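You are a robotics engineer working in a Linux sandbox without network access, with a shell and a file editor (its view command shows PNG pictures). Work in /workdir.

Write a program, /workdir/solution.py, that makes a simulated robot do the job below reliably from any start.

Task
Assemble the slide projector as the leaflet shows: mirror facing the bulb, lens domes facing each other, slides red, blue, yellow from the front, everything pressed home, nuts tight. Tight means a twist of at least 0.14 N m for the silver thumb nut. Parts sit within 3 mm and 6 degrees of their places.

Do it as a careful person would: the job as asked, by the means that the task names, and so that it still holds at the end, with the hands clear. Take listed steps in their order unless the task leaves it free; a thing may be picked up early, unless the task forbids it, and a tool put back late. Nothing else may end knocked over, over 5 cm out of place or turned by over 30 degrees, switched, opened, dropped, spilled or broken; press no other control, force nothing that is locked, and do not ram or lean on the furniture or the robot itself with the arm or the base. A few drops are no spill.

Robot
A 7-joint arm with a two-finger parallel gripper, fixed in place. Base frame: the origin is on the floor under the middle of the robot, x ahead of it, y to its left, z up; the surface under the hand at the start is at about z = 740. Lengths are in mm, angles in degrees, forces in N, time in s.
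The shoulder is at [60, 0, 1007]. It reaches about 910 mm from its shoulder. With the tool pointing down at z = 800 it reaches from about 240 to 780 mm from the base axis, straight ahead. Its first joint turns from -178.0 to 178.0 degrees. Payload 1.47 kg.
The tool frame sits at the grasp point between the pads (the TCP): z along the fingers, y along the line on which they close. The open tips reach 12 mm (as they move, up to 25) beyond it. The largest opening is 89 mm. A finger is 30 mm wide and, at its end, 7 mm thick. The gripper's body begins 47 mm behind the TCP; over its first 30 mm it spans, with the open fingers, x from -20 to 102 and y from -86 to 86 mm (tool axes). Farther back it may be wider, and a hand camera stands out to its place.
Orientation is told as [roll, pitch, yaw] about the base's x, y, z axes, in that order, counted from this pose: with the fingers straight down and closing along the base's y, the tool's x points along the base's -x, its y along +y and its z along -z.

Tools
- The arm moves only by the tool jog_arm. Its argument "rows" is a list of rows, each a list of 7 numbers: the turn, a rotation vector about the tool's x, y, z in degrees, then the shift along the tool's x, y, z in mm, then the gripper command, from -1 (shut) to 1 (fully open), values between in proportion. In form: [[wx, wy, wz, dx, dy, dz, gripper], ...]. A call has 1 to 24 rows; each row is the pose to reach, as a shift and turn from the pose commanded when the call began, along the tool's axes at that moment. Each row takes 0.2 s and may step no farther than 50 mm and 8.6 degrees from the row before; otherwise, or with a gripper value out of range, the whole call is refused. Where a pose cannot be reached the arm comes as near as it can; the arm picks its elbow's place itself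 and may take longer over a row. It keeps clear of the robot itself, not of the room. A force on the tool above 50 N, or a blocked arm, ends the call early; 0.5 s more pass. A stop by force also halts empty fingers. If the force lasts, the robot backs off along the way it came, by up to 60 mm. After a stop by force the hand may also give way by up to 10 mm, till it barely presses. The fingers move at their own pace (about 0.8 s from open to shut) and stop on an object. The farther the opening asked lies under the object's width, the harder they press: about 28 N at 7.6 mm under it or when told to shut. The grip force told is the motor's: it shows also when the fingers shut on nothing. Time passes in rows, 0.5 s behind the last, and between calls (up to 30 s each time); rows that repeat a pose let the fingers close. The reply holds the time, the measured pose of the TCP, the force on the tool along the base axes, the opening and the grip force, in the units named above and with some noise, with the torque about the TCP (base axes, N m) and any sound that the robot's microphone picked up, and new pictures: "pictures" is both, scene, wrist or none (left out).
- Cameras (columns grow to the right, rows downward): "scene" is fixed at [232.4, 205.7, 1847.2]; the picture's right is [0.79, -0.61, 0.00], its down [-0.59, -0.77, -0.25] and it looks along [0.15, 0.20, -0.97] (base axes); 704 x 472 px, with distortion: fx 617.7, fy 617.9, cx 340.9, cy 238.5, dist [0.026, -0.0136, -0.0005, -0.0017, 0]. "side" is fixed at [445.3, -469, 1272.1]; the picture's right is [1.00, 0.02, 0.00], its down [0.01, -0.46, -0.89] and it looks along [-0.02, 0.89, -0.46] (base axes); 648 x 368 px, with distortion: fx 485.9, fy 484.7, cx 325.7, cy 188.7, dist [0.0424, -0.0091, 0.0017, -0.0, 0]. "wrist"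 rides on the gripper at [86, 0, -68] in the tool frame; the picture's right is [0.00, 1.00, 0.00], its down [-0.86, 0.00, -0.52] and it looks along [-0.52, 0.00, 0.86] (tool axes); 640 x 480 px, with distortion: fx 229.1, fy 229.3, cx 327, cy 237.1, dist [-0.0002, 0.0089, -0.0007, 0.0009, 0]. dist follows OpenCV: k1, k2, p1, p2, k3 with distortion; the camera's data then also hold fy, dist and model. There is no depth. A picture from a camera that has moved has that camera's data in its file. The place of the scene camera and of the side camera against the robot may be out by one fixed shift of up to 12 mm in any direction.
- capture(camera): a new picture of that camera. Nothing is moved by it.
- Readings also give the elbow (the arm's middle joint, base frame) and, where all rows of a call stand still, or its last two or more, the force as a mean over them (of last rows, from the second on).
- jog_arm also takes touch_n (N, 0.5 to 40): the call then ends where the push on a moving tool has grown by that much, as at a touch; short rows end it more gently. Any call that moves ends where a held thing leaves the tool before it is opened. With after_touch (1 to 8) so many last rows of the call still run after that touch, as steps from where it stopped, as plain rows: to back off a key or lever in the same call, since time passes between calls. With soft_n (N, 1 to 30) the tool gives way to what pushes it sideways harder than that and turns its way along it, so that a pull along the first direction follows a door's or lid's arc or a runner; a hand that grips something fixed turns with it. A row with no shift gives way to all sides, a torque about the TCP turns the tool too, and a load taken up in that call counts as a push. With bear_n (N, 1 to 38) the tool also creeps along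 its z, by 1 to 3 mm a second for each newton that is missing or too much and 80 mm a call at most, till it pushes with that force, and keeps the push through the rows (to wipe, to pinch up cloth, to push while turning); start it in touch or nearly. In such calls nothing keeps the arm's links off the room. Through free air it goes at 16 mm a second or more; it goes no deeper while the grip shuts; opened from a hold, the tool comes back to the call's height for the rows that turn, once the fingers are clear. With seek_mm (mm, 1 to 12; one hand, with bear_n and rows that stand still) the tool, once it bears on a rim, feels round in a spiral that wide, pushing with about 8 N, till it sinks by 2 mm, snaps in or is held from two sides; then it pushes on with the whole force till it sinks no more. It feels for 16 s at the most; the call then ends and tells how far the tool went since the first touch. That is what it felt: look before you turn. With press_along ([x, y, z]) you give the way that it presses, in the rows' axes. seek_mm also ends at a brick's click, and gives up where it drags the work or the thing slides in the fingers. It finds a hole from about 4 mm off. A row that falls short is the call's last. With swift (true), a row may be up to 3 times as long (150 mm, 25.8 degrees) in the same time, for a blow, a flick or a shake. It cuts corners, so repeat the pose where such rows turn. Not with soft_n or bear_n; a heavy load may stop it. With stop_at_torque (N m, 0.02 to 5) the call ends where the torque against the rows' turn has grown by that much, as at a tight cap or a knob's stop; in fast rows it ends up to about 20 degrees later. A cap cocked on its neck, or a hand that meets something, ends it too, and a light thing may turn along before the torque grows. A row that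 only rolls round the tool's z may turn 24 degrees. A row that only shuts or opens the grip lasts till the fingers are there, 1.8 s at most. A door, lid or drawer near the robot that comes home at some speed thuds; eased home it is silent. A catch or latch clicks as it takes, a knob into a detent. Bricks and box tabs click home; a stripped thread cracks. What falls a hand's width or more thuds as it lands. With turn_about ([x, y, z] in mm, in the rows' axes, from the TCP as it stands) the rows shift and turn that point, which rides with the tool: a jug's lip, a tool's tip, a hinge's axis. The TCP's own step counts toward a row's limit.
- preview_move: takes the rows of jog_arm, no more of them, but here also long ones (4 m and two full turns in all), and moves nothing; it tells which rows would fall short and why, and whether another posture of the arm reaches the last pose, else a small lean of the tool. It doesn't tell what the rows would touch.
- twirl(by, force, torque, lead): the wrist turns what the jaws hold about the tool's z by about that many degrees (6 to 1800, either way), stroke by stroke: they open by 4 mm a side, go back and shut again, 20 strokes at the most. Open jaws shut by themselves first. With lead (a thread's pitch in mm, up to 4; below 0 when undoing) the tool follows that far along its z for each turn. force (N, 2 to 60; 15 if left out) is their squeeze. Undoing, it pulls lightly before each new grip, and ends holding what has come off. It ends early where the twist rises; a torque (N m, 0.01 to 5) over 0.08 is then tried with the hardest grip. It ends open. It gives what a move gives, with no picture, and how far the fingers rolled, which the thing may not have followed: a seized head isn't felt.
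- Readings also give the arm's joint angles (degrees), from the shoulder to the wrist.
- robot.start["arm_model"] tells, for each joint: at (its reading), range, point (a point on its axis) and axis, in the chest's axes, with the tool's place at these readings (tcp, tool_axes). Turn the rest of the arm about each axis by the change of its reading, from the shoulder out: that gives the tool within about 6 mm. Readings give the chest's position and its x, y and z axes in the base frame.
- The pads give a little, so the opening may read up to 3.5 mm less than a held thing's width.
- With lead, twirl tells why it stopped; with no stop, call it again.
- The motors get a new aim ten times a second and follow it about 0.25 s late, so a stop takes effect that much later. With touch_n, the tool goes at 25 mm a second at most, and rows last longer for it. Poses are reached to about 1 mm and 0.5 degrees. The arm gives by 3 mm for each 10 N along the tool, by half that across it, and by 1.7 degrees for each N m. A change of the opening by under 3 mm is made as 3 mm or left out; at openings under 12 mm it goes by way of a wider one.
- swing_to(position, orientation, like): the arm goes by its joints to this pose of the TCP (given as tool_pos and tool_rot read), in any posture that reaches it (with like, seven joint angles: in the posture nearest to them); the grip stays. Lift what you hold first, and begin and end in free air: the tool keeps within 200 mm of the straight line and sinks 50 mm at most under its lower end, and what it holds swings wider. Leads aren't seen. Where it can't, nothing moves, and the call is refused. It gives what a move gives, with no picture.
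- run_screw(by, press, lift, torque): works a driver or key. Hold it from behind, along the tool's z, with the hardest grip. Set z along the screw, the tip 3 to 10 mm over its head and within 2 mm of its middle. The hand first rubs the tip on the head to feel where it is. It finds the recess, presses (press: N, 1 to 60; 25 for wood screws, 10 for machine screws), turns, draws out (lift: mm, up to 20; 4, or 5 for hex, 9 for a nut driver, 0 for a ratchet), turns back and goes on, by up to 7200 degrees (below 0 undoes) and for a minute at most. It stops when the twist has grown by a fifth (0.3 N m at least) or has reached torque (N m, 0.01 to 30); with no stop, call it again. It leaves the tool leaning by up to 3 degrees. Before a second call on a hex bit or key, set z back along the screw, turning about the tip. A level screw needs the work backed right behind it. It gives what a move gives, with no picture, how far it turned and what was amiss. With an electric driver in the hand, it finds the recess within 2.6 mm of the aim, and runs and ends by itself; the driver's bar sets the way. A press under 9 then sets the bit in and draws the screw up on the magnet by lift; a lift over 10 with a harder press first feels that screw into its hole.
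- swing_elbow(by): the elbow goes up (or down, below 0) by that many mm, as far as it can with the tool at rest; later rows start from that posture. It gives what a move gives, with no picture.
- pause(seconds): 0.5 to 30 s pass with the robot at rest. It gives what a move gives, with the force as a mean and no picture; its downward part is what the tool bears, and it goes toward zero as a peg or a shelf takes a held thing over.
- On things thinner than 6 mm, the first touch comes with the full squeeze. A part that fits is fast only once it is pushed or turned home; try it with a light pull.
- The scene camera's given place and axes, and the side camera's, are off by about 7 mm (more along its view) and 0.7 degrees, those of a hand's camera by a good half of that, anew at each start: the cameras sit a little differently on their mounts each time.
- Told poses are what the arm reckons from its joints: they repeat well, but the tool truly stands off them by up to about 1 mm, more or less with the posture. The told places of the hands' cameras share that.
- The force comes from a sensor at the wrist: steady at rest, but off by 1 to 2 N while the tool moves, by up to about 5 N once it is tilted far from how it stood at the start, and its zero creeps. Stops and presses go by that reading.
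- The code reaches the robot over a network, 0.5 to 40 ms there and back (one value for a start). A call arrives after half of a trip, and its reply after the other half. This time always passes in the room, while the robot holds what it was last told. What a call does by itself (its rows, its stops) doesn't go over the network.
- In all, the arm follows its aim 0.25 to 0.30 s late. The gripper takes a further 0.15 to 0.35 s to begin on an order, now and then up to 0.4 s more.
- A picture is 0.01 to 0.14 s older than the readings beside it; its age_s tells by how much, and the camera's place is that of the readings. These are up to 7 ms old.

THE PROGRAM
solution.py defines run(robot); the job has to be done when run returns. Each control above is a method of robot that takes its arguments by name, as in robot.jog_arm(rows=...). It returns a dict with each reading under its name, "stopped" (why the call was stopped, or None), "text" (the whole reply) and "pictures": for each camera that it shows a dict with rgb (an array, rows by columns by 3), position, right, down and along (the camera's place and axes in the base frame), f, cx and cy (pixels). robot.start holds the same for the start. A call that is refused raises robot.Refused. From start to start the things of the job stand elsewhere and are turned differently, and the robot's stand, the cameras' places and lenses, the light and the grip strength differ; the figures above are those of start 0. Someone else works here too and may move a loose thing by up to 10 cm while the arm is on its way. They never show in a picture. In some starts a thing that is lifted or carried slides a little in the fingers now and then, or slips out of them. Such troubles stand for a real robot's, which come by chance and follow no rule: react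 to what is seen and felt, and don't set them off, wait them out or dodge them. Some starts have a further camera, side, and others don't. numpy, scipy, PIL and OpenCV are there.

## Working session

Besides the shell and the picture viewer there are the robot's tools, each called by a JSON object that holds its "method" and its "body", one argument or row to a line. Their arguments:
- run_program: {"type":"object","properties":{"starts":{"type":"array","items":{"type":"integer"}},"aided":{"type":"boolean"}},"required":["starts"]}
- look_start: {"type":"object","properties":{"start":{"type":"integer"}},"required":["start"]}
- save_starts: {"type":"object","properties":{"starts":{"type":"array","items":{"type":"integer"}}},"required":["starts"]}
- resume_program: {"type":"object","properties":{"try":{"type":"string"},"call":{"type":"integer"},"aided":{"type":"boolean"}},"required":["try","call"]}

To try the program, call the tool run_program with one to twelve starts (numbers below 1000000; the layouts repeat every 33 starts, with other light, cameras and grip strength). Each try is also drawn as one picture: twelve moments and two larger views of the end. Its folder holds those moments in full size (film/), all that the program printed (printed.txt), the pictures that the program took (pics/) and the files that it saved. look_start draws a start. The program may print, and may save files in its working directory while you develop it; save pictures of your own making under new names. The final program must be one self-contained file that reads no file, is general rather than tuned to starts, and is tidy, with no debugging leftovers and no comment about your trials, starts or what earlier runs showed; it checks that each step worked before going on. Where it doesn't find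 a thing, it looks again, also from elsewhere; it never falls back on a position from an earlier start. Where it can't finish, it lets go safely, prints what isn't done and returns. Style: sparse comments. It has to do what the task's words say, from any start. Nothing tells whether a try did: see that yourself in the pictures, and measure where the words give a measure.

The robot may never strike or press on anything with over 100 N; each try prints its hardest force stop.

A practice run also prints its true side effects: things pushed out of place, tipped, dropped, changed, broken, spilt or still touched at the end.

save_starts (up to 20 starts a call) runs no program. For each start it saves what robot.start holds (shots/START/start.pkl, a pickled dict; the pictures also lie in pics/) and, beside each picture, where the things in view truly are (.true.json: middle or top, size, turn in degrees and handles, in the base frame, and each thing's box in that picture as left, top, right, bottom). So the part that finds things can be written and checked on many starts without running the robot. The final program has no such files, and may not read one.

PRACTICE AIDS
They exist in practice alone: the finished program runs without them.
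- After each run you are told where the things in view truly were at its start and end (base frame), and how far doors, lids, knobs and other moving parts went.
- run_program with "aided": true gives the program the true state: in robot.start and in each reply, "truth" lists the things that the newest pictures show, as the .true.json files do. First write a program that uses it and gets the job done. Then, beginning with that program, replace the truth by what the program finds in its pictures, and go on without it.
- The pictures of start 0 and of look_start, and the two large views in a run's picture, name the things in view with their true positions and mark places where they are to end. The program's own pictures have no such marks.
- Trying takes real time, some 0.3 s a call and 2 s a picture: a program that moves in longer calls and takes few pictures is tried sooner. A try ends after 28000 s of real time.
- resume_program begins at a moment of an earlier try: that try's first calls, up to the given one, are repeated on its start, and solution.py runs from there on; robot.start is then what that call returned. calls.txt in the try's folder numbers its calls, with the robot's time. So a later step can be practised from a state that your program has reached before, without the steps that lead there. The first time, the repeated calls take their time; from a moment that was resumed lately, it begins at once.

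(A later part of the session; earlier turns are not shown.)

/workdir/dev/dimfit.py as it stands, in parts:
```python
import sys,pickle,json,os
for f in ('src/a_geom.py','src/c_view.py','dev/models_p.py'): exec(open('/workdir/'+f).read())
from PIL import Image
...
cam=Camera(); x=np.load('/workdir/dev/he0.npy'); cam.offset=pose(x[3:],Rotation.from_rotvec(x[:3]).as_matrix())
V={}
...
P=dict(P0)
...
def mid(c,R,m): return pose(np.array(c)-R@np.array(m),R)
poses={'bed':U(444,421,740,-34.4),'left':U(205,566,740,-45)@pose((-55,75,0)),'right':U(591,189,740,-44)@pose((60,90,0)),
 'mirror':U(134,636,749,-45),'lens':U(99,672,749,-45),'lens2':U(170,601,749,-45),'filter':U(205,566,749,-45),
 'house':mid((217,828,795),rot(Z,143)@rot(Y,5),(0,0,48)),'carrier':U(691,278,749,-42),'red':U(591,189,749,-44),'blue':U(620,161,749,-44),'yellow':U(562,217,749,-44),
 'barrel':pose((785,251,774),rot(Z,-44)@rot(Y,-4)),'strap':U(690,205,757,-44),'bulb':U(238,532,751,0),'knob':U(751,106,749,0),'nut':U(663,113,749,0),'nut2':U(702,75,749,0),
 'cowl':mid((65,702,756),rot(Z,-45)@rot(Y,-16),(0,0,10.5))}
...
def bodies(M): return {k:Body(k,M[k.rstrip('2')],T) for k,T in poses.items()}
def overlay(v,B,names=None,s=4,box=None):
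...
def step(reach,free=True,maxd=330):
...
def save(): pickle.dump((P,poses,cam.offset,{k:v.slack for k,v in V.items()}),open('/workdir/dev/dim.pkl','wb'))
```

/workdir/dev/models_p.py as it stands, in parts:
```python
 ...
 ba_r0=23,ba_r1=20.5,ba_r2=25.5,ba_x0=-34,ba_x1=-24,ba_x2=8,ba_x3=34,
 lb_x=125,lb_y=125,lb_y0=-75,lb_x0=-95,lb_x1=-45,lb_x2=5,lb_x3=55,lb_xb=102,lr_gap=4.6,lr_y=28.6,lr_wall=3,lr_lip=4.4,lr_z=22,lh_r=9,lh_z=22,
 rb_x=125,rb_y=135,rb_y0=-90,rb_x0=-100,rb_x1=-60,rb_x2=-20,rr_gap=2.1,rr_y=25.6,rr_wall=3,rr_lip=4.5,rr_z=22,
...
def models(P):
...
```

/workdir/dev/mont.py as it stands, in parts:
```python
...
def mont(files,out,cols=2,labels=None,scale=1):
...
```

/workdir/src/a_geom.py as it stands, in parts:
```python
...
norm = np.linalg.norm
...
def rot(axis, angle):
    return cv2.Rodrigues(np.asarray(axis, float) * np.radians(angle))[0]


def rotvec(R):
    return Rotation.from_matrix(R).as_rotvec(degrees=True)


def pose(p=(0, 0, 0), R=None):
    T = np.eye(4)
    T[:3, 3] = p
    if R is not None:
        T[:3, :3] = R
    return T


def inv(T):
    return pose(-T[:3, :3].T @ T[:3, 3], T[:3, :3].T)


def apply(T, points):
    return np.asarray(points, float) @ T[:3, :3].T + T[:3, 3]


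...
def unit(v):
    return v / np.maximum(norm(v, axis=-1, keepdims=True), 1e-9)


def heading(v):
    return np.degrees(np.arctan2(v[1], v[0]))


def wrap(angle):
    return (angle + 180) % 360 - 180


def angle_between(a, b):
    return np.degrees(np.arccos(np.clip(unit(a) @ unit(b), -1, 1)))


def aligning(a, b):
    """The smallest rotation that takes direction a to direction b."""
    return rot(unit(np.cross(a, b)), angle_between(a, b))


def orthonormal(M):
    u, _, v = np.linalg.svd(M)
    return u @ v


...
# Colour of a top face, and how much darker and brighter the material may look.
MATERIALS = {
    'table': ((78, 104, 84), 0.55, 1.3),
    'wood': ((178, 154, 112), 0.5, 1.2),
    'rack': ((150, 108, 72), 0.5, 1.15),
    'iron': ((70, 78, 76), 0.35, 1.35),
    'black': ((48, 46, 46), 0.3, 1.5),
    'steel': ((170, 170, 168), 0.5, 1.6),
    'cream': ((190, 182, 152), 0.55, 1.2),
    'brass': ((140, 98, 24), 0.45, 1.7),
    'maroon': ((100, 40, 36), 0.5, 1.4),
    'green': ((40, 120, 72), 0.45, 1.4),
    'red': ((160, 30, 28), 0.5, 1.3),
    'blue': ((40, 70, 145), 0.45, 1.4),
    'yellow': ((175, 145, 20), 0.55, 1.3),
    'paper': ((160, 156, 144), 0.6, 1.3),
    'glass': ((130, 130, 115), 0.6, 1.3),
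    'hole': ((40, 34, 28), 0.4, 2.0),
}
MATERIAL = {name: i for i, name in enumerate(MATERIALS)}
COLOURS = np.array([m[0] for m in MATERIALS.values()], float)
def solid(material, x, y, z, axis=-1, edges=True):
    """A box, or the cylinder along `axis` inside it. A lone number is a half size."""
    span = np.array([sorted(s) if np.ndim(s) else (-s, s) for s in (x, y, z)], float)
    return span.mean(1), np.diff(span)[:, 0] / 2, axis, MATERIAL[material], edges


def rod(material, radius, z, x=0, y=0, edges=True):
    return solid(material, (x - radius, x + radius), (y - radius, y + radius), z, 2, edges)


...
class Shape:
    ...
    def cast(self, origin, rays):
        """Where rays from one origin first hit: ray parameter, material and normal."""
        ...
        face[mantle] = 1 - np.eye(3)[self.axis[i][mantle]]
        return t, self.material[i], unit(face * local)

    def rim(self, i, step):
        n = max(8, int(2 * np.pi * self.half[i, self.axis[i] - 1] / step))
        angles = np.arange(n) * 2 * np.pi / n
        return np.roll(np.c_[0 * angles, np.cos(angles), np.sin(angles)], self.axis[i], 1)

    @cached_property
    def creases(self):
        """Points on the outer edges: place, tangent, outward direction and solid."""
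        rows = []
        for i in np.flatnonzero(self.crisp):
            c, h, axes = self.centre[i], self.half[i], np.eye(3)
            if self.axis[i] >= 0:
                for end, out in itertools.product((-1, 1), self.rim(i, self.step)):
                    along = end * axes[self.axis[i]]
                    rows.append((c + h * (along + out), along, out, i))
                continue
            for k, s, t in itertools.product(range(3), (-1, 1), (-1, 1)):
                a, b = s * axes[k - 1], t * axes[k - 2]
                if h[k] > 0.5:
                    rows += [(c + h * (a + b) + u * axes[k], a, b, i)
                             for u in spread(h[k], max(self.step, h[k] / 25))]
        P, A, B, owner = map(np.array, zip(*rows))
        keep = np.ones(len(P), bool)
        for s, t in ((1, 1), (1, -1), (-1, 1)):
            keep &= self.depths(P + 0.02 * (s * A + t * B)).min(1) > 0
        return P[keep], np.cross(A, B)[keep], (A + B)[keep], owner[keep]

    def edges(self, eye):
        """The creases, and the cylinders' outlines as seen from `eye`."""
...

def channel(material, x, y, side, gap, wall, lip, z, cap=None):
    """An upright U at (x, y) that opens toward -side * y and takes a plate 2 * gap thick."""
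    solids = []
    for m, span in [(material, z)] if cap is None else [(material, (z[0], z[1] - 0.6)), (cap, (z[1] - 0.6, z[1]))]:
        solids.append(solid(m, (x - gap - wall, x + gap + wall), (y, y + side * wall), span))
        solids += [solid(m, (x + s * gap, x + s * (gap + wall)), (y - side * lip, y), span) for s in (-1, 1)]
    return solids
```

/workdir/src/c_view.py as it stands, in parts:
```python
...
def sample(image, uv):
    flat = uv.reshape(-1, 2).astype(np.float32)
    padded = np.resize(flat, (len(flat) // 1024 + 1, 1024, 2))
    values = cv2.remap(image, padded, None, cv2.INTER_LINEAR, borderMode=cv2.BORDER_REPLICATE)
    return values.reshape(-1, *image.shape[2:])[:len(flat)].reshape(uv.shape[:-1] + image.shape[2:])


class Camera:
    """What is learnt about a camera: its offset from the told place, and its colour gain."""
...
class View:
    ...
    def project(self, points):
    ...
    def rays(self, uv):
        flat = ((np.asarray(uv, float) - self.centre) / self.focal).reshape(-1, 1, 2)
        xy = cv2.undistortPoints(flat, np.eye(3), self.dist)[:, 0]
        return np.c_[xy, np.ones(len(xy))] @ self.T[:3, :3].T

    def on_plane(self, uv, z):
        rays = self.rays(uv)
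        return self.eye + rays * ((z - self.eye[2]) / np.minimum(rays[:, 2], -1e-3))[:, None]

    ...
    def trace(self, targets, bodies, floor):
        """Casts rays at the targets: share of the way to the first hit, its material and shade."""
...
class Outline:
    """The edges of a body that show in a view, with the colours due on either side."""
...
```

View /tmp/a.png

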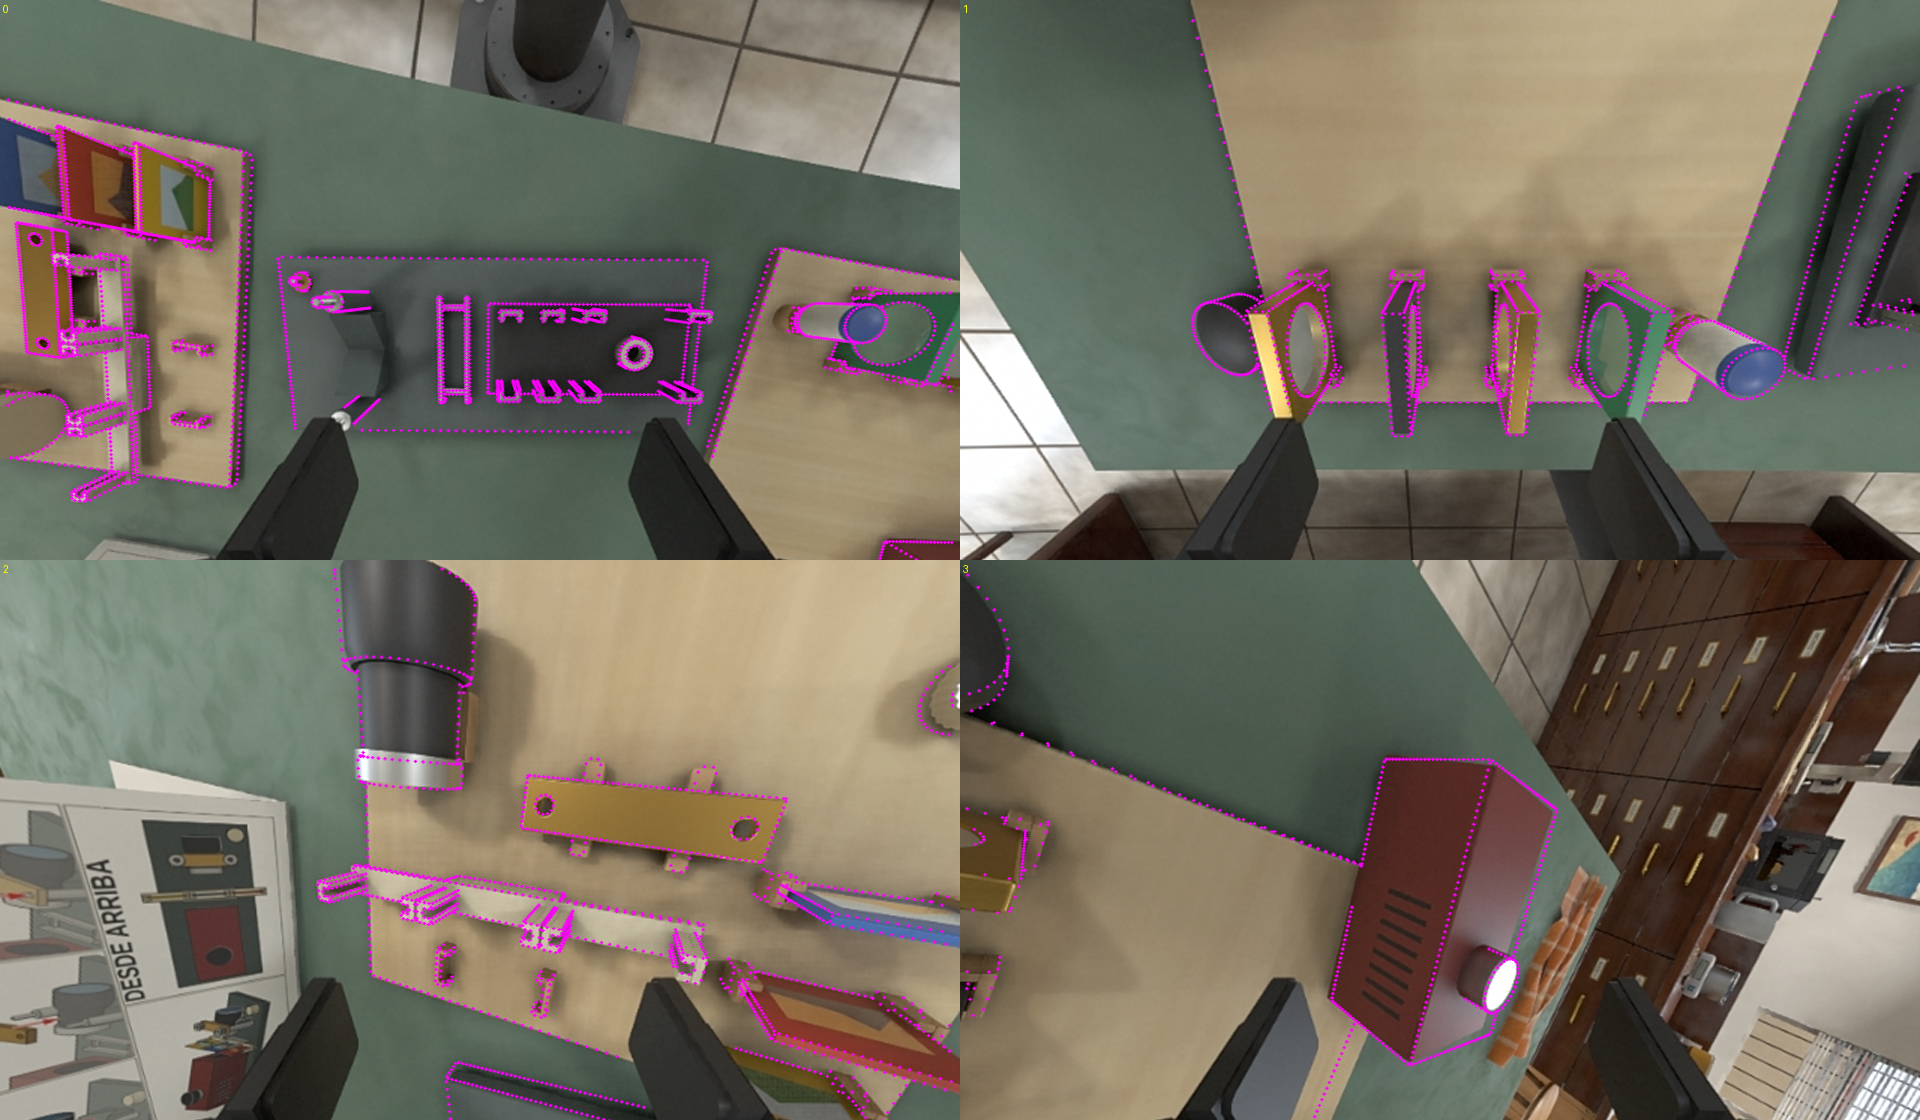

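```bash
cd /workdir; sed -i 's/lb_y=125,lb_y0=-75/lb_y=135,lb_y0=-85/' dev/models_p.py; sed -i 's/pose((-55,75,0))/pose((-55,85,0))/' dev/dimfit.py
cat > /tmp/t.py <<'E'
exec(open('/workdir/dev/dimfit.py').read())
for r in (5,4): step(r,False)
for r in (4,3,3,2,2,1.5,1.5,1.5): step(r)
save()
print({k:round(float(v),1) for k,v in P.items()})
print(cam.offset[:3,3],rotvec(cam.offset[:3,:3]))
print('slack',np.std([v.slack[:3,3] for v in V.values()],0),np.std([rotvec(v.slack[:3,:3]) for v in V.values()],0))
for k,T in poses.items(): print(k,T[:3,3],round(heading(T[:3,0]),2),round(angle_between(T[:3,2],Z),1),apply(inv(poses['left' if T[1,3]>450 else 'right']),T[:3,3]))
B=bodies(models(P))
L=[('4bedN0','bed'),('4bedE1','bed'),('5plE','bulb'),('5plH','bulb'),('5plG','cowl'),('5plH','lens2'),('6caA','carrier'),('6baB','barrel'),('6nuB','nut'),('6knB','knob'),('6hoB','house'),('6stB','strap')]
mont([overlay(V[t],B,[n],s=3,box=(450,400)) for t,n in L],'/tmp/a.png',4)
E
time python3 /tmp/t.py
```

```text
5 bed:0.61 left:0.55 right:0.71 lens2:0.63 filter:0.73 bulb:1.10 yellow:0.74 carrier:0.53 red:0.43 blue:0.78 strap:0.76 mirror:0.73 lens:1.01 house:1.32 cowl:1.07 barrel:1.03 knob:0.97 nut:0.70 nut2:1.00
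4 bed:0.46 left:0.35 right:0.37 lens2:0.44 filter:0.51 bulb:0.85 yellow:0.32 carrier:0.44 red:0.32 blue:0.39 strap:0.42 mirror:0.48 lens:0.57 house:0.70 cowl:0.32 barrel:0.63 knob:0.95 nut:0.64 nut2:0.61
4 bed:0.46 left:0.34 right:0.29 lens2:0.41 filter:0.49 bulb:0.86 yellow:0.30 carrier:0.46 red:0.29 blue:0.36 strap:0.39 mirror:0.48 lens:0.50 house:0.45 cowl:0.24 barrel:0.53 knob:0.96 nut:0.63 nut2:0.63
3 bed:0.28 left:0.28 right:0.23 lens2:0.29 filter:0.25 bulb:0.70 yellow:0.27 carrier:0.23 red:0.21 blue:0.32 strap:0.29 mirror:0.23 lens:0.31 house:0.21 cowl:0.17 barrel:0.23 knob:0.49 nut:0.29 nut2:0.35
3 bed:0.26 left:0.24 right:0.21 lens2:0.28 filter:0.23 bulb:0.66 yellow:0.27 carrier:0.19 red:0.21 blue:0.31 strap:0.28 mirror:0.18 lens:0.30 house:0.18 cowl:0.16 barrel:0.18 knob:0.40 nut:0.24 nut2:0.32
2 bed:0.23 left:0.22 right:0.18 lens2:0.25 filter:0.20 bulb:0.52 yellow:0.25 carrier:0.17 red:0.18 blue:0.27 strap:0.25 mirror:0.15 lens:0.28 house:0.15 cowl:0.15 barrel:0.16 knob:0.32 nut:0.21 nut2:0.29
2 bed:0.22 left:0.20 right:0.18 lens2:0.24 filter:0.20 bulb:0.51 yellow:0.24 carrier:0.16 red:0.17 blue:0.26 strap:0.24 mirror:0.14 lens:0.27 house:0.13 cowl:0.14 barrel:0.14 knob:0.27 nut:0.20 nut2:0.28
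1.5 bed:0.20 left:0.18 right:0.16 lens2:0.22 filter:0.19 bulb:0.45 yellow:0.22 carrier:0.15 red:0.15 blue:0.23 strap:0.21 mirror:0.13 lens:0.25 house:0.11 cowl:0.13 barrel:0.13 knob:0.21 nut:0.18 nut2:0.26
1.5 bed:0.19 left:0.18 right:0.15 lens2:0.21 filter:0.19 bulb:0.45 yellow:0.21 carrier:0.15 red:0.16 blue:0.20 strap:0.20 mirror:0.13 lens:0.24 house:0.10 cowl:0.13 barrel:0.13 knob:0.18 nut:0.18 nut2:0.25
1.5 bed:0.19 left:0.18 right:0.15 lens2:0.21 filter:0.19 bulb:0.46 yellow:0.21 carrier:0.15 red:0.16 blue:0.20 strap:0.20 mirror:0.13 lens:0.23 house:0.10 cowl:0.14 barrel:0.12 knob:0.18 nut:0.19 nut2:0.27
{'bed_x': 159.6, 'bed_y': 67.8, 'bed_z': 17.9, 'pl_x0': -150.9, 'pl_x1': -0.6, 'pl_y': 35.5, 'pl_z': 23.1, 's0': -139.0, 's1': -69.0, 's2': -41.1, 's3': -13.1, 'ch_y': 28.4, 'ch_gap': 4.4, 'ch_wall': 2.9, 'ch_lip': 4.3, 'ch_z': 51.9, 'so_x': -104.0, 'so_r': 11.4, 'so_z': 38.9, 'so_ri': 6.6, 'ga_x': 27.9, 'ga_gap': 8.5, 'ga_wall': 2.8, 'ga_y': 39.7, 'ga_z': 30.8, 'ga_yi': 30.7, 'ga_z2': 25.3, 'st_x': 93.8, 'st_y': 36.9, 'po_r': 6.4, 'po_z': 77.2, 'st_r': 2.9, 'st_z': 95.8, 'pin_x': 140.0, 'pin_y': -49.0, 'co_r': 6.8, 'co_z': 23.5, 'pin_r': 2.6, 'pin_z': 34.7, 'pt_x': 3.7, 'pt_y': 27.7, 'pt_z': 59.8, 'pt_r': 22.0, 'pt_c': 30.5, 'ho_x': 76.9, 'ho_y': 38.0, 'ho_z': 76.5, 'ci_x': -27.9, 'ci_r': 16.9, 'ci_z': 94.5, 'cw_r': 20.4, 'cw_z': 15.9, 'kn_r': 12.7, 'kn_z': 17.4, 'nu_r': 10.5, 'nu_z': 12.1, 'nu_ri': 3.2, 'bu_r': 11.6, 'bu_z0': 17.5, 'bu_z1': 46.9, 'bu_z2': 52.8, 'bu_rb': 6.0, 'bu_rc': 8.1, 'bu_zc': 9.8, 'sp_x': 10.9, 'sp_y': 45.9, 'sp_z0': 0.5, 'sp_z': 7.8, 'sp_h': 36.9, 'sp_r': 3.6, 'sl_x': 1.4, 'sl_y': 24.8, 'sl_z': 50.0, 'ca_x': 7.9, 'ca_y': 88.8, 'ca_fy': 29.7, 'ca_z0': 13.5, 'ca_z1': 16.9, 'ca_z': 43.1, 'ca_p': 58.0, 'ca_h': 25.5, 'ca_gap': 2.1, 'ca_wall': 2.8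, 'ca_lip': 4.3, 'ba_r0': 23.4, 'ba_r1': 20.7, 'ba_r2': 25.1, 'ba_x0': -34.0, 'ba_x1': -22.4, 'ba_x2': 6.3, 'ba_x3': 34.1, 'lb_x': 124.7, 'lb_y': 134.7, 'lb_y0': -84.9, 'lb_x0': -94.9, 'lb_x1': -44.9, 'lb_x2': 5.1, 'lb_x3': 55.1, 'lb_xb': 102.0, 'lr_gap': 5.1, 'lr_y': 29.0, 'lr_wall': 2.8, 'lr_lip': 4.4, 'lr_z': 23.2, 'lh_r': 11.4, 'lh_z': 22.5, 'rb_x': 124.6, 'rb_y': 134.7, 'rb_y0': -89.9, 'rb_x0': -99.9, 'rb_x1': -60.0, 'rb_x2': -20.0, 'rr_gap': 1.9, 'rr_y': 25.8, 'rr_wall': 2.9, 'rr_lip': 4.3, 'rr_z': 22.3, 'rs_x': 0.1, 'rs_y': -9.9, 'rs_dy': 20.0, 'rs_hx': 19.8, 'rs_hy': 3.8, 'rs_z': 16.9, 'rc_x': -95.3, 'rc_y': 45.0, 'rc_dy': 31.7, 'rc_gap': 9.8, 'rc_wall': 1.6, 'rc_lip': 5.1, 'rc_z': 19.7, 'rv_x': 29.8, 'rv_y': 90.3, 'rv_hx': 14.5, 'rv_hy': 13.7, 'rv_z': 17.9}
[-0.19  3.53  5.65] [-0.3   0.02  0.07]
slack [0.11 0.12 0.13] [0.02 0.02 0.02]
bed [444.12 420.37 740.  ] -34.42 0.0 [-326.01  -23.55    0.06]
left [226.22 664.36 739.87] -45.02 0.0 [0. 0. 0.]
right [696.21 212.33 739.87] -43.66 0.0 [0. 0. 0.]
mirror [134.37 636.17 749.04] -45.05 0.0 [-44.99 -84.89   9.17]
lens [ 99.07 671.36 749.  ] -44.98 0.0 [-94.83 -84.98   9.13]
lens2 [169.68 600.76 749.  ] -45.0 0.0 [  5.02 -84.95   9.14]
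filter [205.02 565.41 749.08] -45.07 0.0 [ 55.   -84.95   9.23]
house [216.64 822.9  747.07] 143.09 5.2 [-118.91  105.3     7.17]
carrier [691.19 277.94 749.01] -42.17 0.0 [-48.93  43.99   9.13]
red [590.79 188.7  749.06] -43.63 0.0 [-59.96 -89.88   9.17]
blue [619.67 161.12 749.09] -43.65 0.0 [-20.02 -89.9    9.2 ]
yellow [561.97 216.34 749.05] -43.77 0.0 [-99.89 -89.78   9.14]
barrel [784.54 250.38 774.61] -44.32 6.4 [37.62 88.5  34.76]
strap [689.36 205.08 757.  ] -43.67 0.0 [ 0.05 -9.98 17.13]
bulb [238.47 532.1  751.  ] 2.14 0.0 [102.21 -84.83  11.15]
knob [750.27 105.51 748.91] 0.3 0.0 [112.85 -39.96   9.05]
nut [663.22 112.69 748.95] -1.41 0.0 [ 44.92 -94.87   9.07]
nut2 [701.48  76.15 748.98] -0.37 0.0 [ 97.83 -94.87   9.11]
cowl [ 66.97 699.34 745.57] -45.27 15.7 [-137.31  -87.91    5.7 ]
real	0m32.133s
user	0m41.486s
sys	0m1.124s
```

View /tmp/a.png

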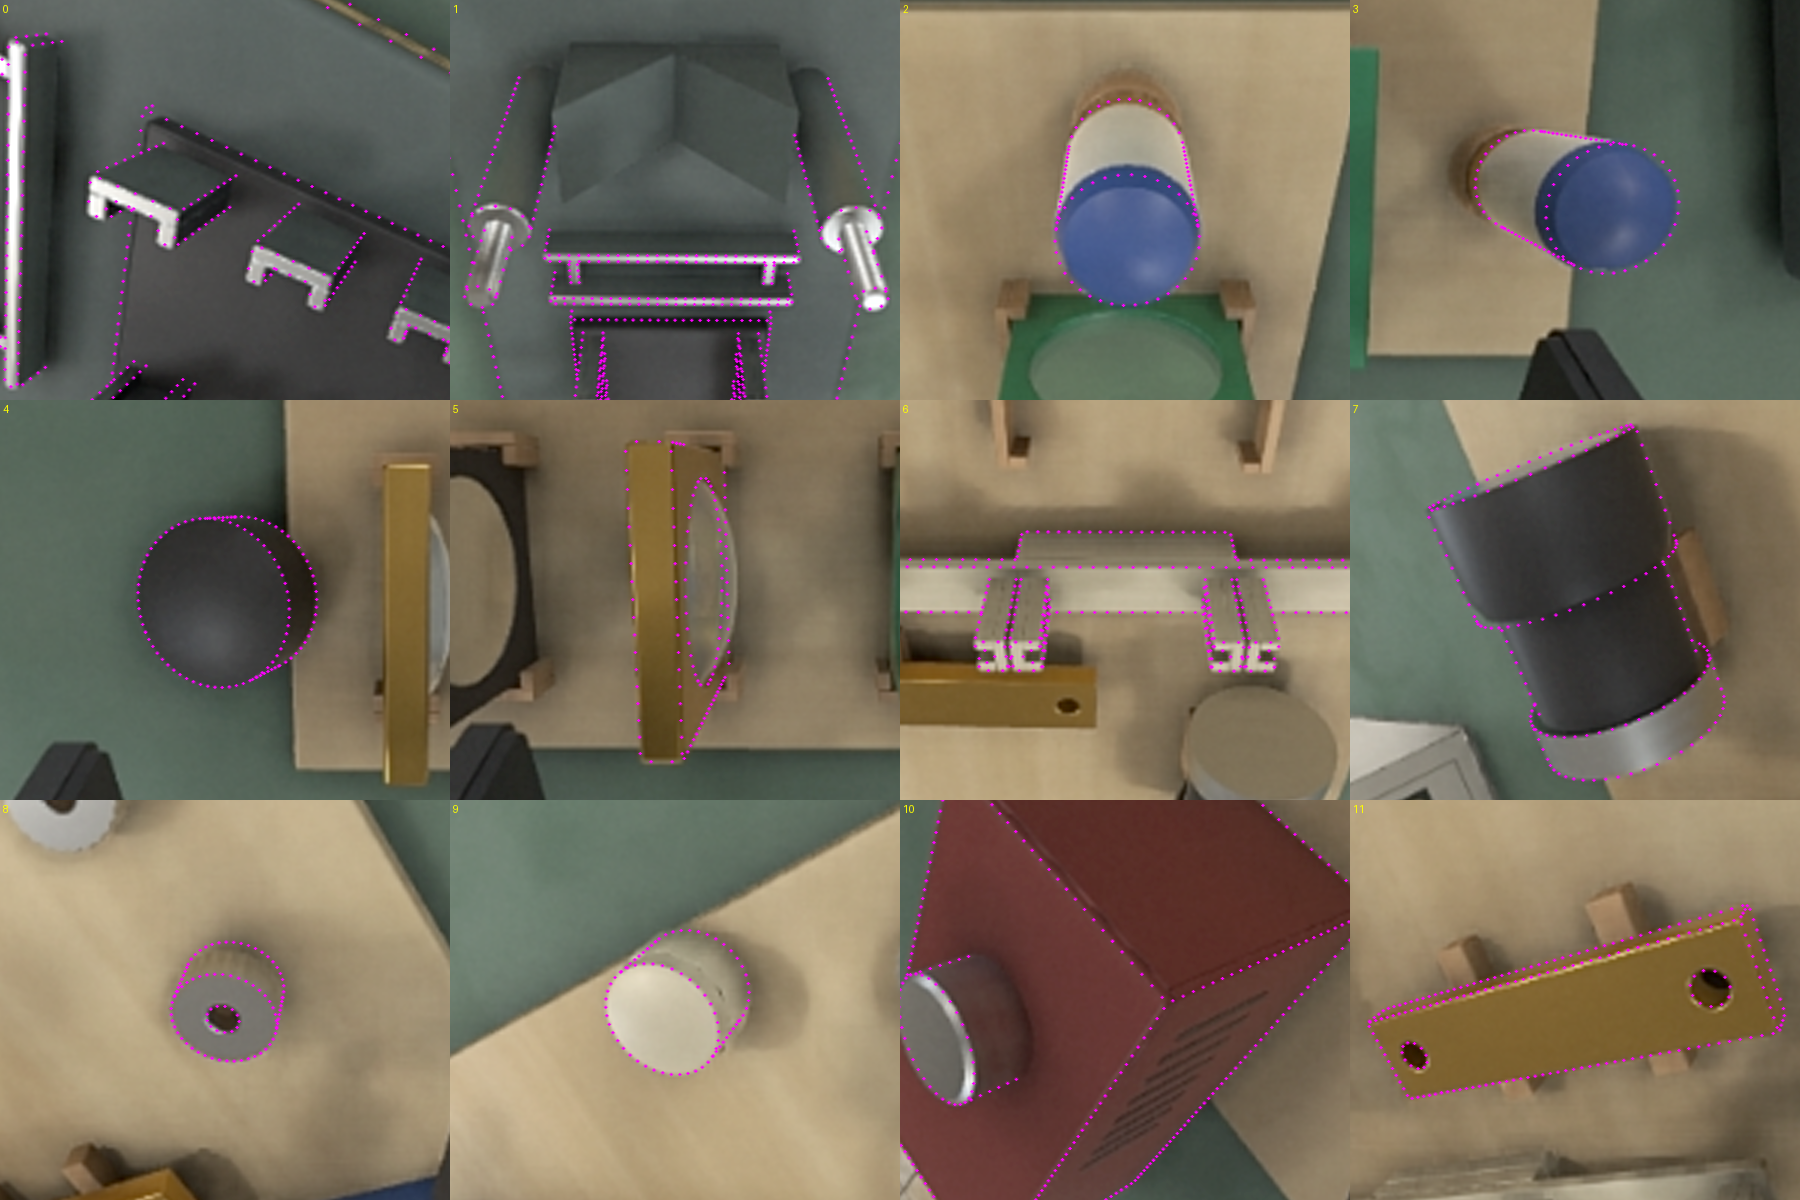

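```bash
cd /workdir; cat > /tmp/t.py <<'E'
exec(open('/workdir/dev/dimfit.py').read())
B=bodies(models(P)); v=V['4bedE1']; b=B['bed']
Pp,t,out,ow=b.shape.edges(apply(inv(b.T),v.eye)); W=apply(b.T,Pp); uv,d=v.project(W)
s=Pp[:,2]>76
print(s.sum(),sample(v.clear,uv)[s].mean(),d[s].mean(), v.trace(W[s]+0.05*out[s]@b.T[:3,:3].T,[b],737)[0][:20])
# colours
names=list(MATERIALS); acc={}
for vn,v in V.items():
    g=np.stack(np.meshgrid(np.arange(0,640,3),np.arange(0,300,3)),-1).reshape(-1,2).astype(float)
    R=[v.trace(v.eye+v.rays(g+o),list(B.values()),740) for o in ((0,0),(1.5,0),(-1.5,0),(0,1.5),(0,-1.5))]
    ok=(sample(v.clear,g)>.99)&(R[0][0]<330)
    for r in R[1:]: ok&=(r[1]==R[0][1])&(abs(r[2]-R[0][2])<.05)
    c=sample(v.rgb.astype('f4'),g)
    for m in range(len(names)):
        for nm,sel in (('top',R[0][2]>.92),('side',R[0][2]<.75)):
            acc.setdefault((names[m],nm),[]).append(c[ok&(R[0][1]==m)&sel])
for k,a in acc.items():
    a=np.concatenate(a)
    if len(a)>10:
        l=a.mean(1); o=np.argsort(l); f=lambda q:np.median(a[o[int(len(o)*max(q-.04,0)):int(len(o)*(q+.04))+1]],0).astype(int)
        print(k,len(a),f(.05),f(.5),f(.95))
E
time python3 /tmp/t.py
```

```text
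66 1.0 138.04105230442332 [1.   1.   1.   1.   1.56 1.56 1.56 0.92 0.93 1.76 1.76 1.   1.   1.   1.   1.   1.89 2.13 2.13 2.13]
('table', 'top') 502759 [44 45 38] [78 95 81] [154 147 131]
('wood', 'top') 227252 [87 73 53] [152 132  98] [188 166 126]
('wood', 'side') 2594 [53 47 32] [82 72 52] [108  94  68]
('rack', 'top') 1027 [73 55 33] [116  90  62] [155 122  87]
('rack', 'side') 2135 [45 31 15] [85 62 39] [127  96  64]
('iron', 'top') 72578 [43 48 46] [66 74 70] [87 96 92]
('iron', 'side') 8832 [18 21 18] [33 38 35] [61 70 63]
('black', 'top') 27025 [27 27 26] [42 42 42] [71 72 72]
('black', 'side') 7032 [ 9 10  8] [29 27 23] [58 66 57]
('steel', 'top') 3823 [90 88 81] [132 131 125] [249 251 249]
('steel', 'side') 2278 [79 71 51] [103  90  65] [143 144 141]
('cream', 'top') 8293 [108 101  80] [169 158 130] [213 202 174]
('cream', 'side') 7120 [50 45 33] [109  98  75] [152 147 127]
('brass', 'top') 8624 [90 67 26] [117  87  37] [251 211 108]
('brass', 'side') 3285 [56 40  9] [80 54 15] [114  75  22]
('maroon', 'top') 4201 [66 32 29] [84 40 36] [97 65 65]
('maroon', 'side') 5913 [45 23 18] [66 29 24] [74 42 36]
('green', 'top') 878 [33 78 51] [ 47 108  72] [103 145 121]
('green', 'side') 1971 [26 51 29] [33 71 43] [65 93 60]
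('red', 'top') 121 [88 31 25] [135  50  40] [177  63  52]
('red', 'side') 2756 [42 18  9] [98 32 21] [118  75  39]
('blue', 'top') 1614 [37 51 86] [ 48  76 130] [ 77  93 148]
('blue', 'side') 3216 [24 31 40] [45 63 94] [131 129 124]
('yellow', 'top') 175 [107  84  23] [203 164  51] [228 192  93]
('yellow', 'side') 3112 [42 57 31] [119  93  21] [120 130 128]
('glass', 'side') 5030 [61 81 60] [91 92 78] [118 117 103]
('hole', 'top') 592 [7 5 2] [52 38 19] [87 82 71]
real	0m11.129s
user	0m13.430s
sys	0m1.925s
```

```bash
cd /workdir; cat > /tmp/t.py <<'E'
exec(open('/workdir/dev/dimfit.py').read())
B=bodies(models(P)); v=V['4bedE1']; b=B['bed']
o=Outline(b,v,[c for c in B.values() if c is not b],740); print((o.points[:,2]>76).sum(), len(o.points))
o=Outline(b,v,[],740); print((o.points[:,2]>76).sum(), len(o.points))
Pp,t,out,ow=b.shape.edges(apply(inv(b.T),v.eye)); W=apply(b.T,Pp); s=Pp[:,2]>76
for k,c in B.items(): 
    t=v.trace(W[s],[c],737)[0]
    if t.min()<.9: print(k,t.min())
E
time python3 /tmp/t.py
```

```text
62 1096
62 1096
real	0m0.769s
user	0m0.838s
sys	0m0.115s
```

```bash
cd /workdir; python3 - <<'E'
import re
s=open('src/a_geom.py').read()
a=s.index("MATERIALS = {"); b=s.index("MATERIAL = {name")
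s=s[:a]+'''MATERIALS = {
    'table': ((78, 97, 81), 0.45, 1.4),
    'wood': ((165, 143, 106), 0.45, 1.3),
    'rack': ((135, 104, 70), 0.4, 1.25),
    'iron': ((66, 74, 70), 0.25, 1.35),
    'black': ((43, 42, 41), 0.15, 1.7),
    'steel': ((160, 160, 157), 0.5, 1.7),
    'cream': ((180, 170, 141), 0.55, 1.3),
    'brass': ((128, 94, 32), 0.4, 2.0),
    'maroon': ((90, 40, 35), 0.45, 1.4),
    'green': ((47, 108, 70), 0.45, 1.4),
    'red': ((142, 42, 32), 0.45, 1.4),
    'blue': ((48, 74, 130), 0.4, 1.4),
    'yellow': ((175, 138, 36), 0.5, 1.35),
    'paper': ((140, 137, 126), 0.55, 1.5),
    'glass': ((128, 129, 112), 0.55, 1.3),
    'hole': ((46, 35, 22), 0.1, 2.0),
}
'''+s[b:]
s=s.replace('''    @cached_property
    def skin(self):''','''    @cached_property
    def patches(self):
        """Points spread over what shows from outside: place, normal and material."""
        rng, rows = np.random.default_rng(0), []
        for direction in unit(rng.normal(size=(120, 3))):
            eye = self.middle + 6 * self.reach * direction
            rays = self.middle + rng.uniform(-0.5, 0.5, (12, 3)) * self.size - eye
            t, material, normal = self.cast(eye, rays)
            hit = np.isfinite(t)
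            rows.append((eye + t[hit, None] * rays[hit], normal[hit], material[hit]))
        columns = [np.concatenate(column) for column in zip(*rows)]
        order = rng.permutation(len(columns[0]))
        return [column[order] for column in columns]

    @cached_property
    def skin(self):''')
a=s.index("def channel(")
s=s[:a]
open('src/a_geom.py','w').write(s)
E
cat > src/b_models.py <<'E'
def capped(make, z):
    """A dark upright solid with a bright top."""
    return [make('iron', (z[0], z[1] - 0.6)), make('steel', (z[1] - 0.6, z[1]))]


def channels(material, x, y, gap, span, z):
    """Two upright U profiles around (x, y) that take a plate 2 * gap thick and 2 * span wide."""
    solids = []
    for side in (-1, 1):
        end = y + side * span
        solids.append(solid(material, (x - gap - 2.85, x + gap + 2.85), (end, end + side * 2.85), z))
        solids += [solid(material, (x + s * gap, x + s * (gap + 2.85)), (end - side * 4.3, end), z)
                   for s in (-1, 1)]
    return solids


MIRROR_X, REAR_LENS_X, FILTER_X, FRONT_LENS_X = -139, -69, -41, -13
SOCKET_X, GATE_X, STUD_X, STUD_Y, PIN_X, PIN_Y = -104, 28, 93.9, 37, 140, -49
PLATE_RACKS = [(x, -85, 9) for x in (-95, -45, 5, 55)]
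SLIDE_RACKS = [(x, -90, 9) for x in (-100, -60, -20)]
STRAP_RACK = (0, -10, 17)
SLIDE_PITCH = 58


def bed_shape():
    solids = [solid('iron', 159.6, 67.8, (0, 18)), solid('black', (-151, -0.8), 35.5, (18, 23)),
              rod('cream', 11.4, (23, 39), SOCKET_X), rod('hole', 6.6, (39, 39.05), SOCKET_X),
              rod('brass', 6.8, (18, 23.5), PIN_X, PIN_Y), rod('steel', 2.6, (23.5, 34.7), PIN_X, PIN_Y),
              solid('iron', (80, 108), 28, (18, 28), edges=False)]
    for x in (MIRROR_X, REAR_LENS_X, FILTER_X, FRONT_LENS_X):
        solids += channels('black', x, 0, 4.4, 28.4, (23, 51.3))
        solids += channels('steel', x, 0, 4.4, 28.4, (51.3, 51.9))
    for s in (-1, 1):
        solids += capped(lambda m, z: solid(m, (GATE_X + s * 8.5, GATE_X + s * 11.3), 39.7, z), (18, 30.8))
        solids += capped(lambda m, z: solid(m, (GATE_X - 8.5, GATE_X + 8.5), (s * 30.7, s * 33.5), z), (18, 25.3))
        solids += capped(lambda m, z: rod(m, 6.4, z, STUD_X, s * STUD_Y), (18, 77.2))
        solids.append(rod('steel', 2.9, (77.2, 95.8), STUD_X, s * STUD_Y))
        solids += [solid('iron', (80, 108), (s * y, s * 28), (y + 21, y + 28), edges=False) for y in (7, 14, 21, 27)]
    return Shape(solids)


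def optics_board_shape():
    solids = [solid('wood', 124.7, 134.7, (0, 9)), rod('rack', 11.4, (9, 22.5), 102, -85)]
    for x, y, _ in PLATE_RACKS:
        solids += channels('rack', x, y, 5, 29, (9, 23))
    return Shape(solids, 4)


def slides_board_shape():
    solids = [solid('wood', 124.7, 134.7, (0, 9)), solid('rack', (15.5, 44.5), (76, 104), (9, 18), edges=False)]
    solids += channels('rack', -95, 45, 9, 31, (9, 20))
    solids += [solid('rack', 19.8, (y - 3.8, y + 3.8), (9, 17)) for y in (-30, 10)]
    for x, y, _ in SLIDE_RACKS:
        solids += channels('rack', x, y, 2, 25.8, (9, 22.5))
    return Shape(solids, 4)


def plate_shape(material, faces, dome=()):
    """A framed glass standing on the origin; its mirror side or dome looks along +x."""
    solids = [solid(material, 3.8, 27.8, (0, 59.8))]
    solids += [solid('glass', (s * 3.8, s * 3.85), 22, (8.4, 52.4), 0) for s in faces]
    solids += [solid('glass', (x - 2, x), r, (30 - r, 30 + r), 0, edges=False) for x, r in dome]
    return Shape(solids, 2)


def slide_shape(material):
    windows = [solid('glass', (s * 1.4, s * 1.45), 17, (13, 37), edges=False) for s in (-1, 1)]
    return Shape([solid(material, 1.4, 24.8, (0, 50))] + windows, 2)


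def carrier_shape():
    solids = [solid('cream', 7.9, 29.7, (0, 13.5)), solid('cream', 7.9, 88.8, (13.5, 17))]
    for y in (-SLIDE_PITCH, 0, SLIDE_PITCH):
        solids += channels('cream', 0, y, 2.1, 25.5, (17, 43))
    return Shape(solids)


SHAPES = {
    'bed': bed_shape(),
    'optics board': optics_board_shape(),
    'slides board': slides_board_shape(),
    'leaflet': Shape([solid('paper', (0, 2), 205, (0, 293))], 8),
    'bulb': Shape([rod('brass', 6, (0, 11.5)), rod('brass', 9, (11.5, 17.5)), rod('cream', 11.6, (17.5, 46.5)),
                   rod('blue', 11.6, (46.5, 53)), rod('blue', 7, (53, 57), edges=False)], 1.5),
    'knob': Shape([rod('cream', 13.2, (0, 17.4))], 1.5),
    'mirror': plate_shape('black', (1,)),
    'lens': plate_shape('brass', (-1, 1), ((5.85, 19), (7.85, 14), (9.85, 7))),
    'filter': plate_shape('green', (-1, 1)),
    'house': Shape([solid('maroon', 77, 38.1, (0, 76.6)), rod('maroon', 16.9, (76.6, 93.5), -28),
                    rod('steel', 16.9, (93.5, 94.6), -28)]),
    'cowl': Shape([rod('black', 20.4, (0, 16)), rod('black', 12, (16, 20), edges=False)], 1.5),
    'barrel': Shape([rod('steel', 23.4, (-34, -22.4)), rod('black', 20.7, (-22.4, 6.3)),
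                     rod('black', 25.1, (6.3, 34))], 2),
    'strap': Shape([solid('brass', 10.9, 45.9, (0, 7.9))]
                   + [rod('hole', 3.6, z, 0, y) for y in (-STUD_Y, STUD_Y) for z in ((7.9, 7.95), (-0.05, 0))], 1.5),
    'nut': Shape([rod('steel', 10.6, (0, 12)), rod('hole', 3.2, (12, 12.05)), rod('hole', 3.2, (-0.05, 0))], 1.2),
    'carrier': carrier_shape(),
    'red slide': slide_shape('red'),
    'blue slide': slide_shape('blue'),
    'yellow slide': slide_shape('yellow'),
}


E
cat > src/e_arm.py <<'E'
# ---------------------------------------------------------------- the arm

DOWN = np.diag([-1.0, 1, -1])
FULL_OPENING = 88.8
MAX_STRETCH = 645


def reading_pose(reading):
    return pose(reading['tool_pos'], Rotation.from_euler('xyz', reading['tool_rot'], degrees=True).as_matrix() @ DOWN)


def between(A, B, share):
    turn = rotvec(B[:3, :3] @ A[:3, :3].T)
    return pose(A[:3, 3] + share * (B[:3, 3] - A[:3, 3]), rot(turn, share) @ A[:3, :3])


def line(A, B, step=40.0, turn=7.5):
    """Evenly spaced poses after A up to B."""
    n = max(norm(B[:3, 3] - A[:3, 3]) / step, norm(rotvec(B[:3, :3] @ A[:3, :3].T)) / turn)
    n = max(1, int(np.ceil(n)))
    return [between(A, B, k / n) for k in range(1, n + 1)]


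class Kinematics:
    def __init__(self, start):
        model = start['arm_model']
        chest = pose(start['chest position'], np.array(start['chest axes']).T)
        self.zero, self.limits = np.array(model['at']), np.array(model['range'])
        self.points, self.axes = apply(chest, model['point']), unit(np.array(model['axis']) @ chest[:3, :3].T)
        self.tool = chest @ pose(model['tcp'], orthonormal(np.array(model['tool_axes']).T))
        self.shoulder = self.points[1]

    def forward(self, q):
        """The tool's pose, and a point and the axis of each joint."""
        R, t = np.eye(3), np.zeros(3)
        points, axes = np.empty((7, 3)), np.empty((7, 3))
        for i, angle in enumerate(q - self.zero):
            points[i], axes[i] = R @ self.points[i] + t, R @ self.axes[i]
            R = R @ rot(self.axes[i], angle)
            t = points[i] - R @ self.points[i]
        return pose(t, R) @ self.tool, points, axes

    def bearing(self, point):
        return heading(point - self.shoulder)

    def stretch(self, T):
        """The least distance from shoulder to wrist with the tool at T."""
        rel = T[:3, 3] - 247 * T[:3, 2] - self.shoulder
        along = rel @ T[:3, 2]
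        return np.hypot(along, np.sqrt(max(rel @ rel - along ** 2, 0)) - 76)

    def solve(self, T, seed=None):
        """Joint angles for a tool pose, elbow up and clear of the limits, or None."""
        if self.stretch(T) > MAX_STRETCH:
            return None
        if seed is None:
            bearing = self.bearing(T[:3, 3])
            upright = aligning(T[:3, 2], -Z) @ T[:3, 0]
            seed = [bearing, 30, 0, 95, 0, 50, np.clip(wrap(bearing - heading(upright)), -160, 160)]
        q = np.array(seed, float)
        low, high = self.limits[:, 0] + 6, self.limits[:, 1] - 6
        low[3] = 28
        for i in range(40):
            now, points, axes = self.forward(q)
            turn = cv2.Rodrigues(T[:3, :3] @ now[:3, :3].T)[0][:, 0]
            error = np.r_[T[:3, 3] - now[:3, 3], 200 * turn]
            if norm(error) < 0.5 and i > 6:
                return q
            J = np.vstack([np.cross(axes, now[:3, 3] - points).T, 200 * axes.T])
            inverse = J.T @ np.linalg.inv(J @ J.T + 30 * np.eye(6))
            wish = -q * [0, 0, 0.4, 0, 0.1, 0, 0] * (i < 6)
            step = np.degrees(inverse @ error) + wish - inverse @ J @ wish
            q = np.clip(q + step * min(1, 25 / max(np.abs(step).max(), 1e-9)), low, high)
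        return None


class Arm:
    def __init__(self, robot):
        self.robot, self.reading = robot, robot.start
        self.kin = Kinematics(robot.start)
        self.opening = FULL_OPENING

    @property
    def T(self):
        return reading_pose(self.reading)

    @property
    def joints(self):
        return np.array(self.reading['joint angles'])

    @property
    def width(self):
        return self.reading['grip_width']

    @property
    def force(self):
        return np.array(self.reading['contact_force'])

    def call(self, name, **arguments):
        self.reading = getattr(self.robot, name)(**arguments)
        return self.reading['stopped']

    def follow(self, path, **options):
        """Runs through closely spaced tool poses. Returns why it was stopped, if it was."""
        path = list(path)
        while path:
            here, rows, last = self.T, [], np.zeros(6)
            grip = float(np.clip(2 * self.opening / FULL_OPENING - 1, -1, 1))
            while path and len(rows) < 24 and norm(last[:3]) < 120:
                rel = inv(here) @ path[0]
                step = np.r_[rotvec(rel[:3, :3]), rel[:3, 3]] - last
                excess = max(norm(step[:3]) / 8.4, norm(step[3:]) / 49)
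                last = last + step / (1 if excess <= 1 else np.ceil(excess))
                rows.append([*map(float, last), grip])
                if excess <= 1:
                    path.pop(0)
            stopped = self.call('jog_arm', rows=rows, **options)
            if stopped:
                return stopped
        return None

    def move(self, T, step=40.0, **options):
        return self.follow(line(self.T, T, step), **options)

    def grip(self, opening):
        self.opening = opening
        return self.follow([self.T])

    def swing(self, T, like):
        angles = Rotation.from_matrix(T[:3, :3] @ DOWN).as_euler('xyz', degrees=True)
        return self.call('swing_to', position=T[:3, 3].tolist(), orientation=angles.tolist(), like=like.tolist())


E
cat > dev/build.py <<'E'
import sys,glob
files=sorted(glob.glob('/workdir/src/*.py'))
s=''.join(open(f).read() for f in files)
for extra in sys.argv[1:]: s+='\n\n'+open(extra).read()
open('/workdir/solution.py','w').write(s.rstrip()+'\n')
E
cat > dev/t_survey.py <<'E'
import pickle
def table_colour(rgb):
    px=cv2.blur(rgb,(5,5))[::4,::4].reshape(-1,3).astype(float)
    green=px[:,1]/(px[:,0]+px[:,2]+30)
    return np.median(px[green>np.quantile(green,0.85)],0)
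def run(robot):
    arm=Arm(robot); kin=arm.kin; shots=[]
    sc=View(robot.start['pictures']['scene'],Camera())
    c=table_colour(sc.rgb); px=cv2.blur(sc.rgb,(5,5)).astype(float)
    m=norm(unit(px)-unit(c),axis=2)<0.04
    uv=np.argwhere(m)[::20,::-1]; pts=sc.on_plane(uv,740); pts=pts[norm(pts[:,:2]-kin.shoulder[:2],axis=1)<900]
    az=kin.bearing(np.median(pts,0)); print('az',az,c)
    def go(T,tag):
        q=kin.solve(T)
        if q is None: print(tag,'no ik'); return
        q0=arm.joints; n=int(np.abs(q-q0).max()/3)+2
        dense=[kin.forward(q0+(q-q0)*k/n)[0] for k in range(1,n+1)]
        path=[]; last=arm.T
        for k,P in enumerate(dense[:-1]):
            N=dense[k+1]
            if norm(N[:3,3]-last[:3,3])>45 or norm(rotvec(N[:3,:3]@last[:3,:3].T))>8: path.append(P); last=P
        st=arm.follow(path+[T,T],pictures='wrist')
        print(tag,st,np.round(arm.T[:3,3]-T[:3,3],1),np.round(q),np.round(arm.joints),arm.reading['t'])
        shots.append(dict(tag=tag,pic=arm.reading['pictures']['wrist'],T=arm.T,w=arm.width))
    def at(a,r,z,tilt,spin):
        return pose(kin.shoulder*[1,1,0]+r*rot(Z,a)@X+z*Z,rot(Z,a)@rot(Y,-tilt)@rot(Z,spin)@DOWN)
    for k,d in enumerate((-32,0,32)): go(at(az+d,540,985,35,180),f'A{k}')
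    for k,d in enumerate((42,14,-14)): go(at(az+d,600,960,0,-90),f'B{k}')
    go(at(az-42,600,960,0,90),'C0')
    go(at(az-8,600,960,0,90),'C1')
    go(at(az+22,600,960,0,90),'C2')
    pickle.dump(shots,open('shots.pkl','wb'))
E
python3 dev/build.py dev/t_survey.py; python3 -c "import solution"
```

```text
(no output)
```

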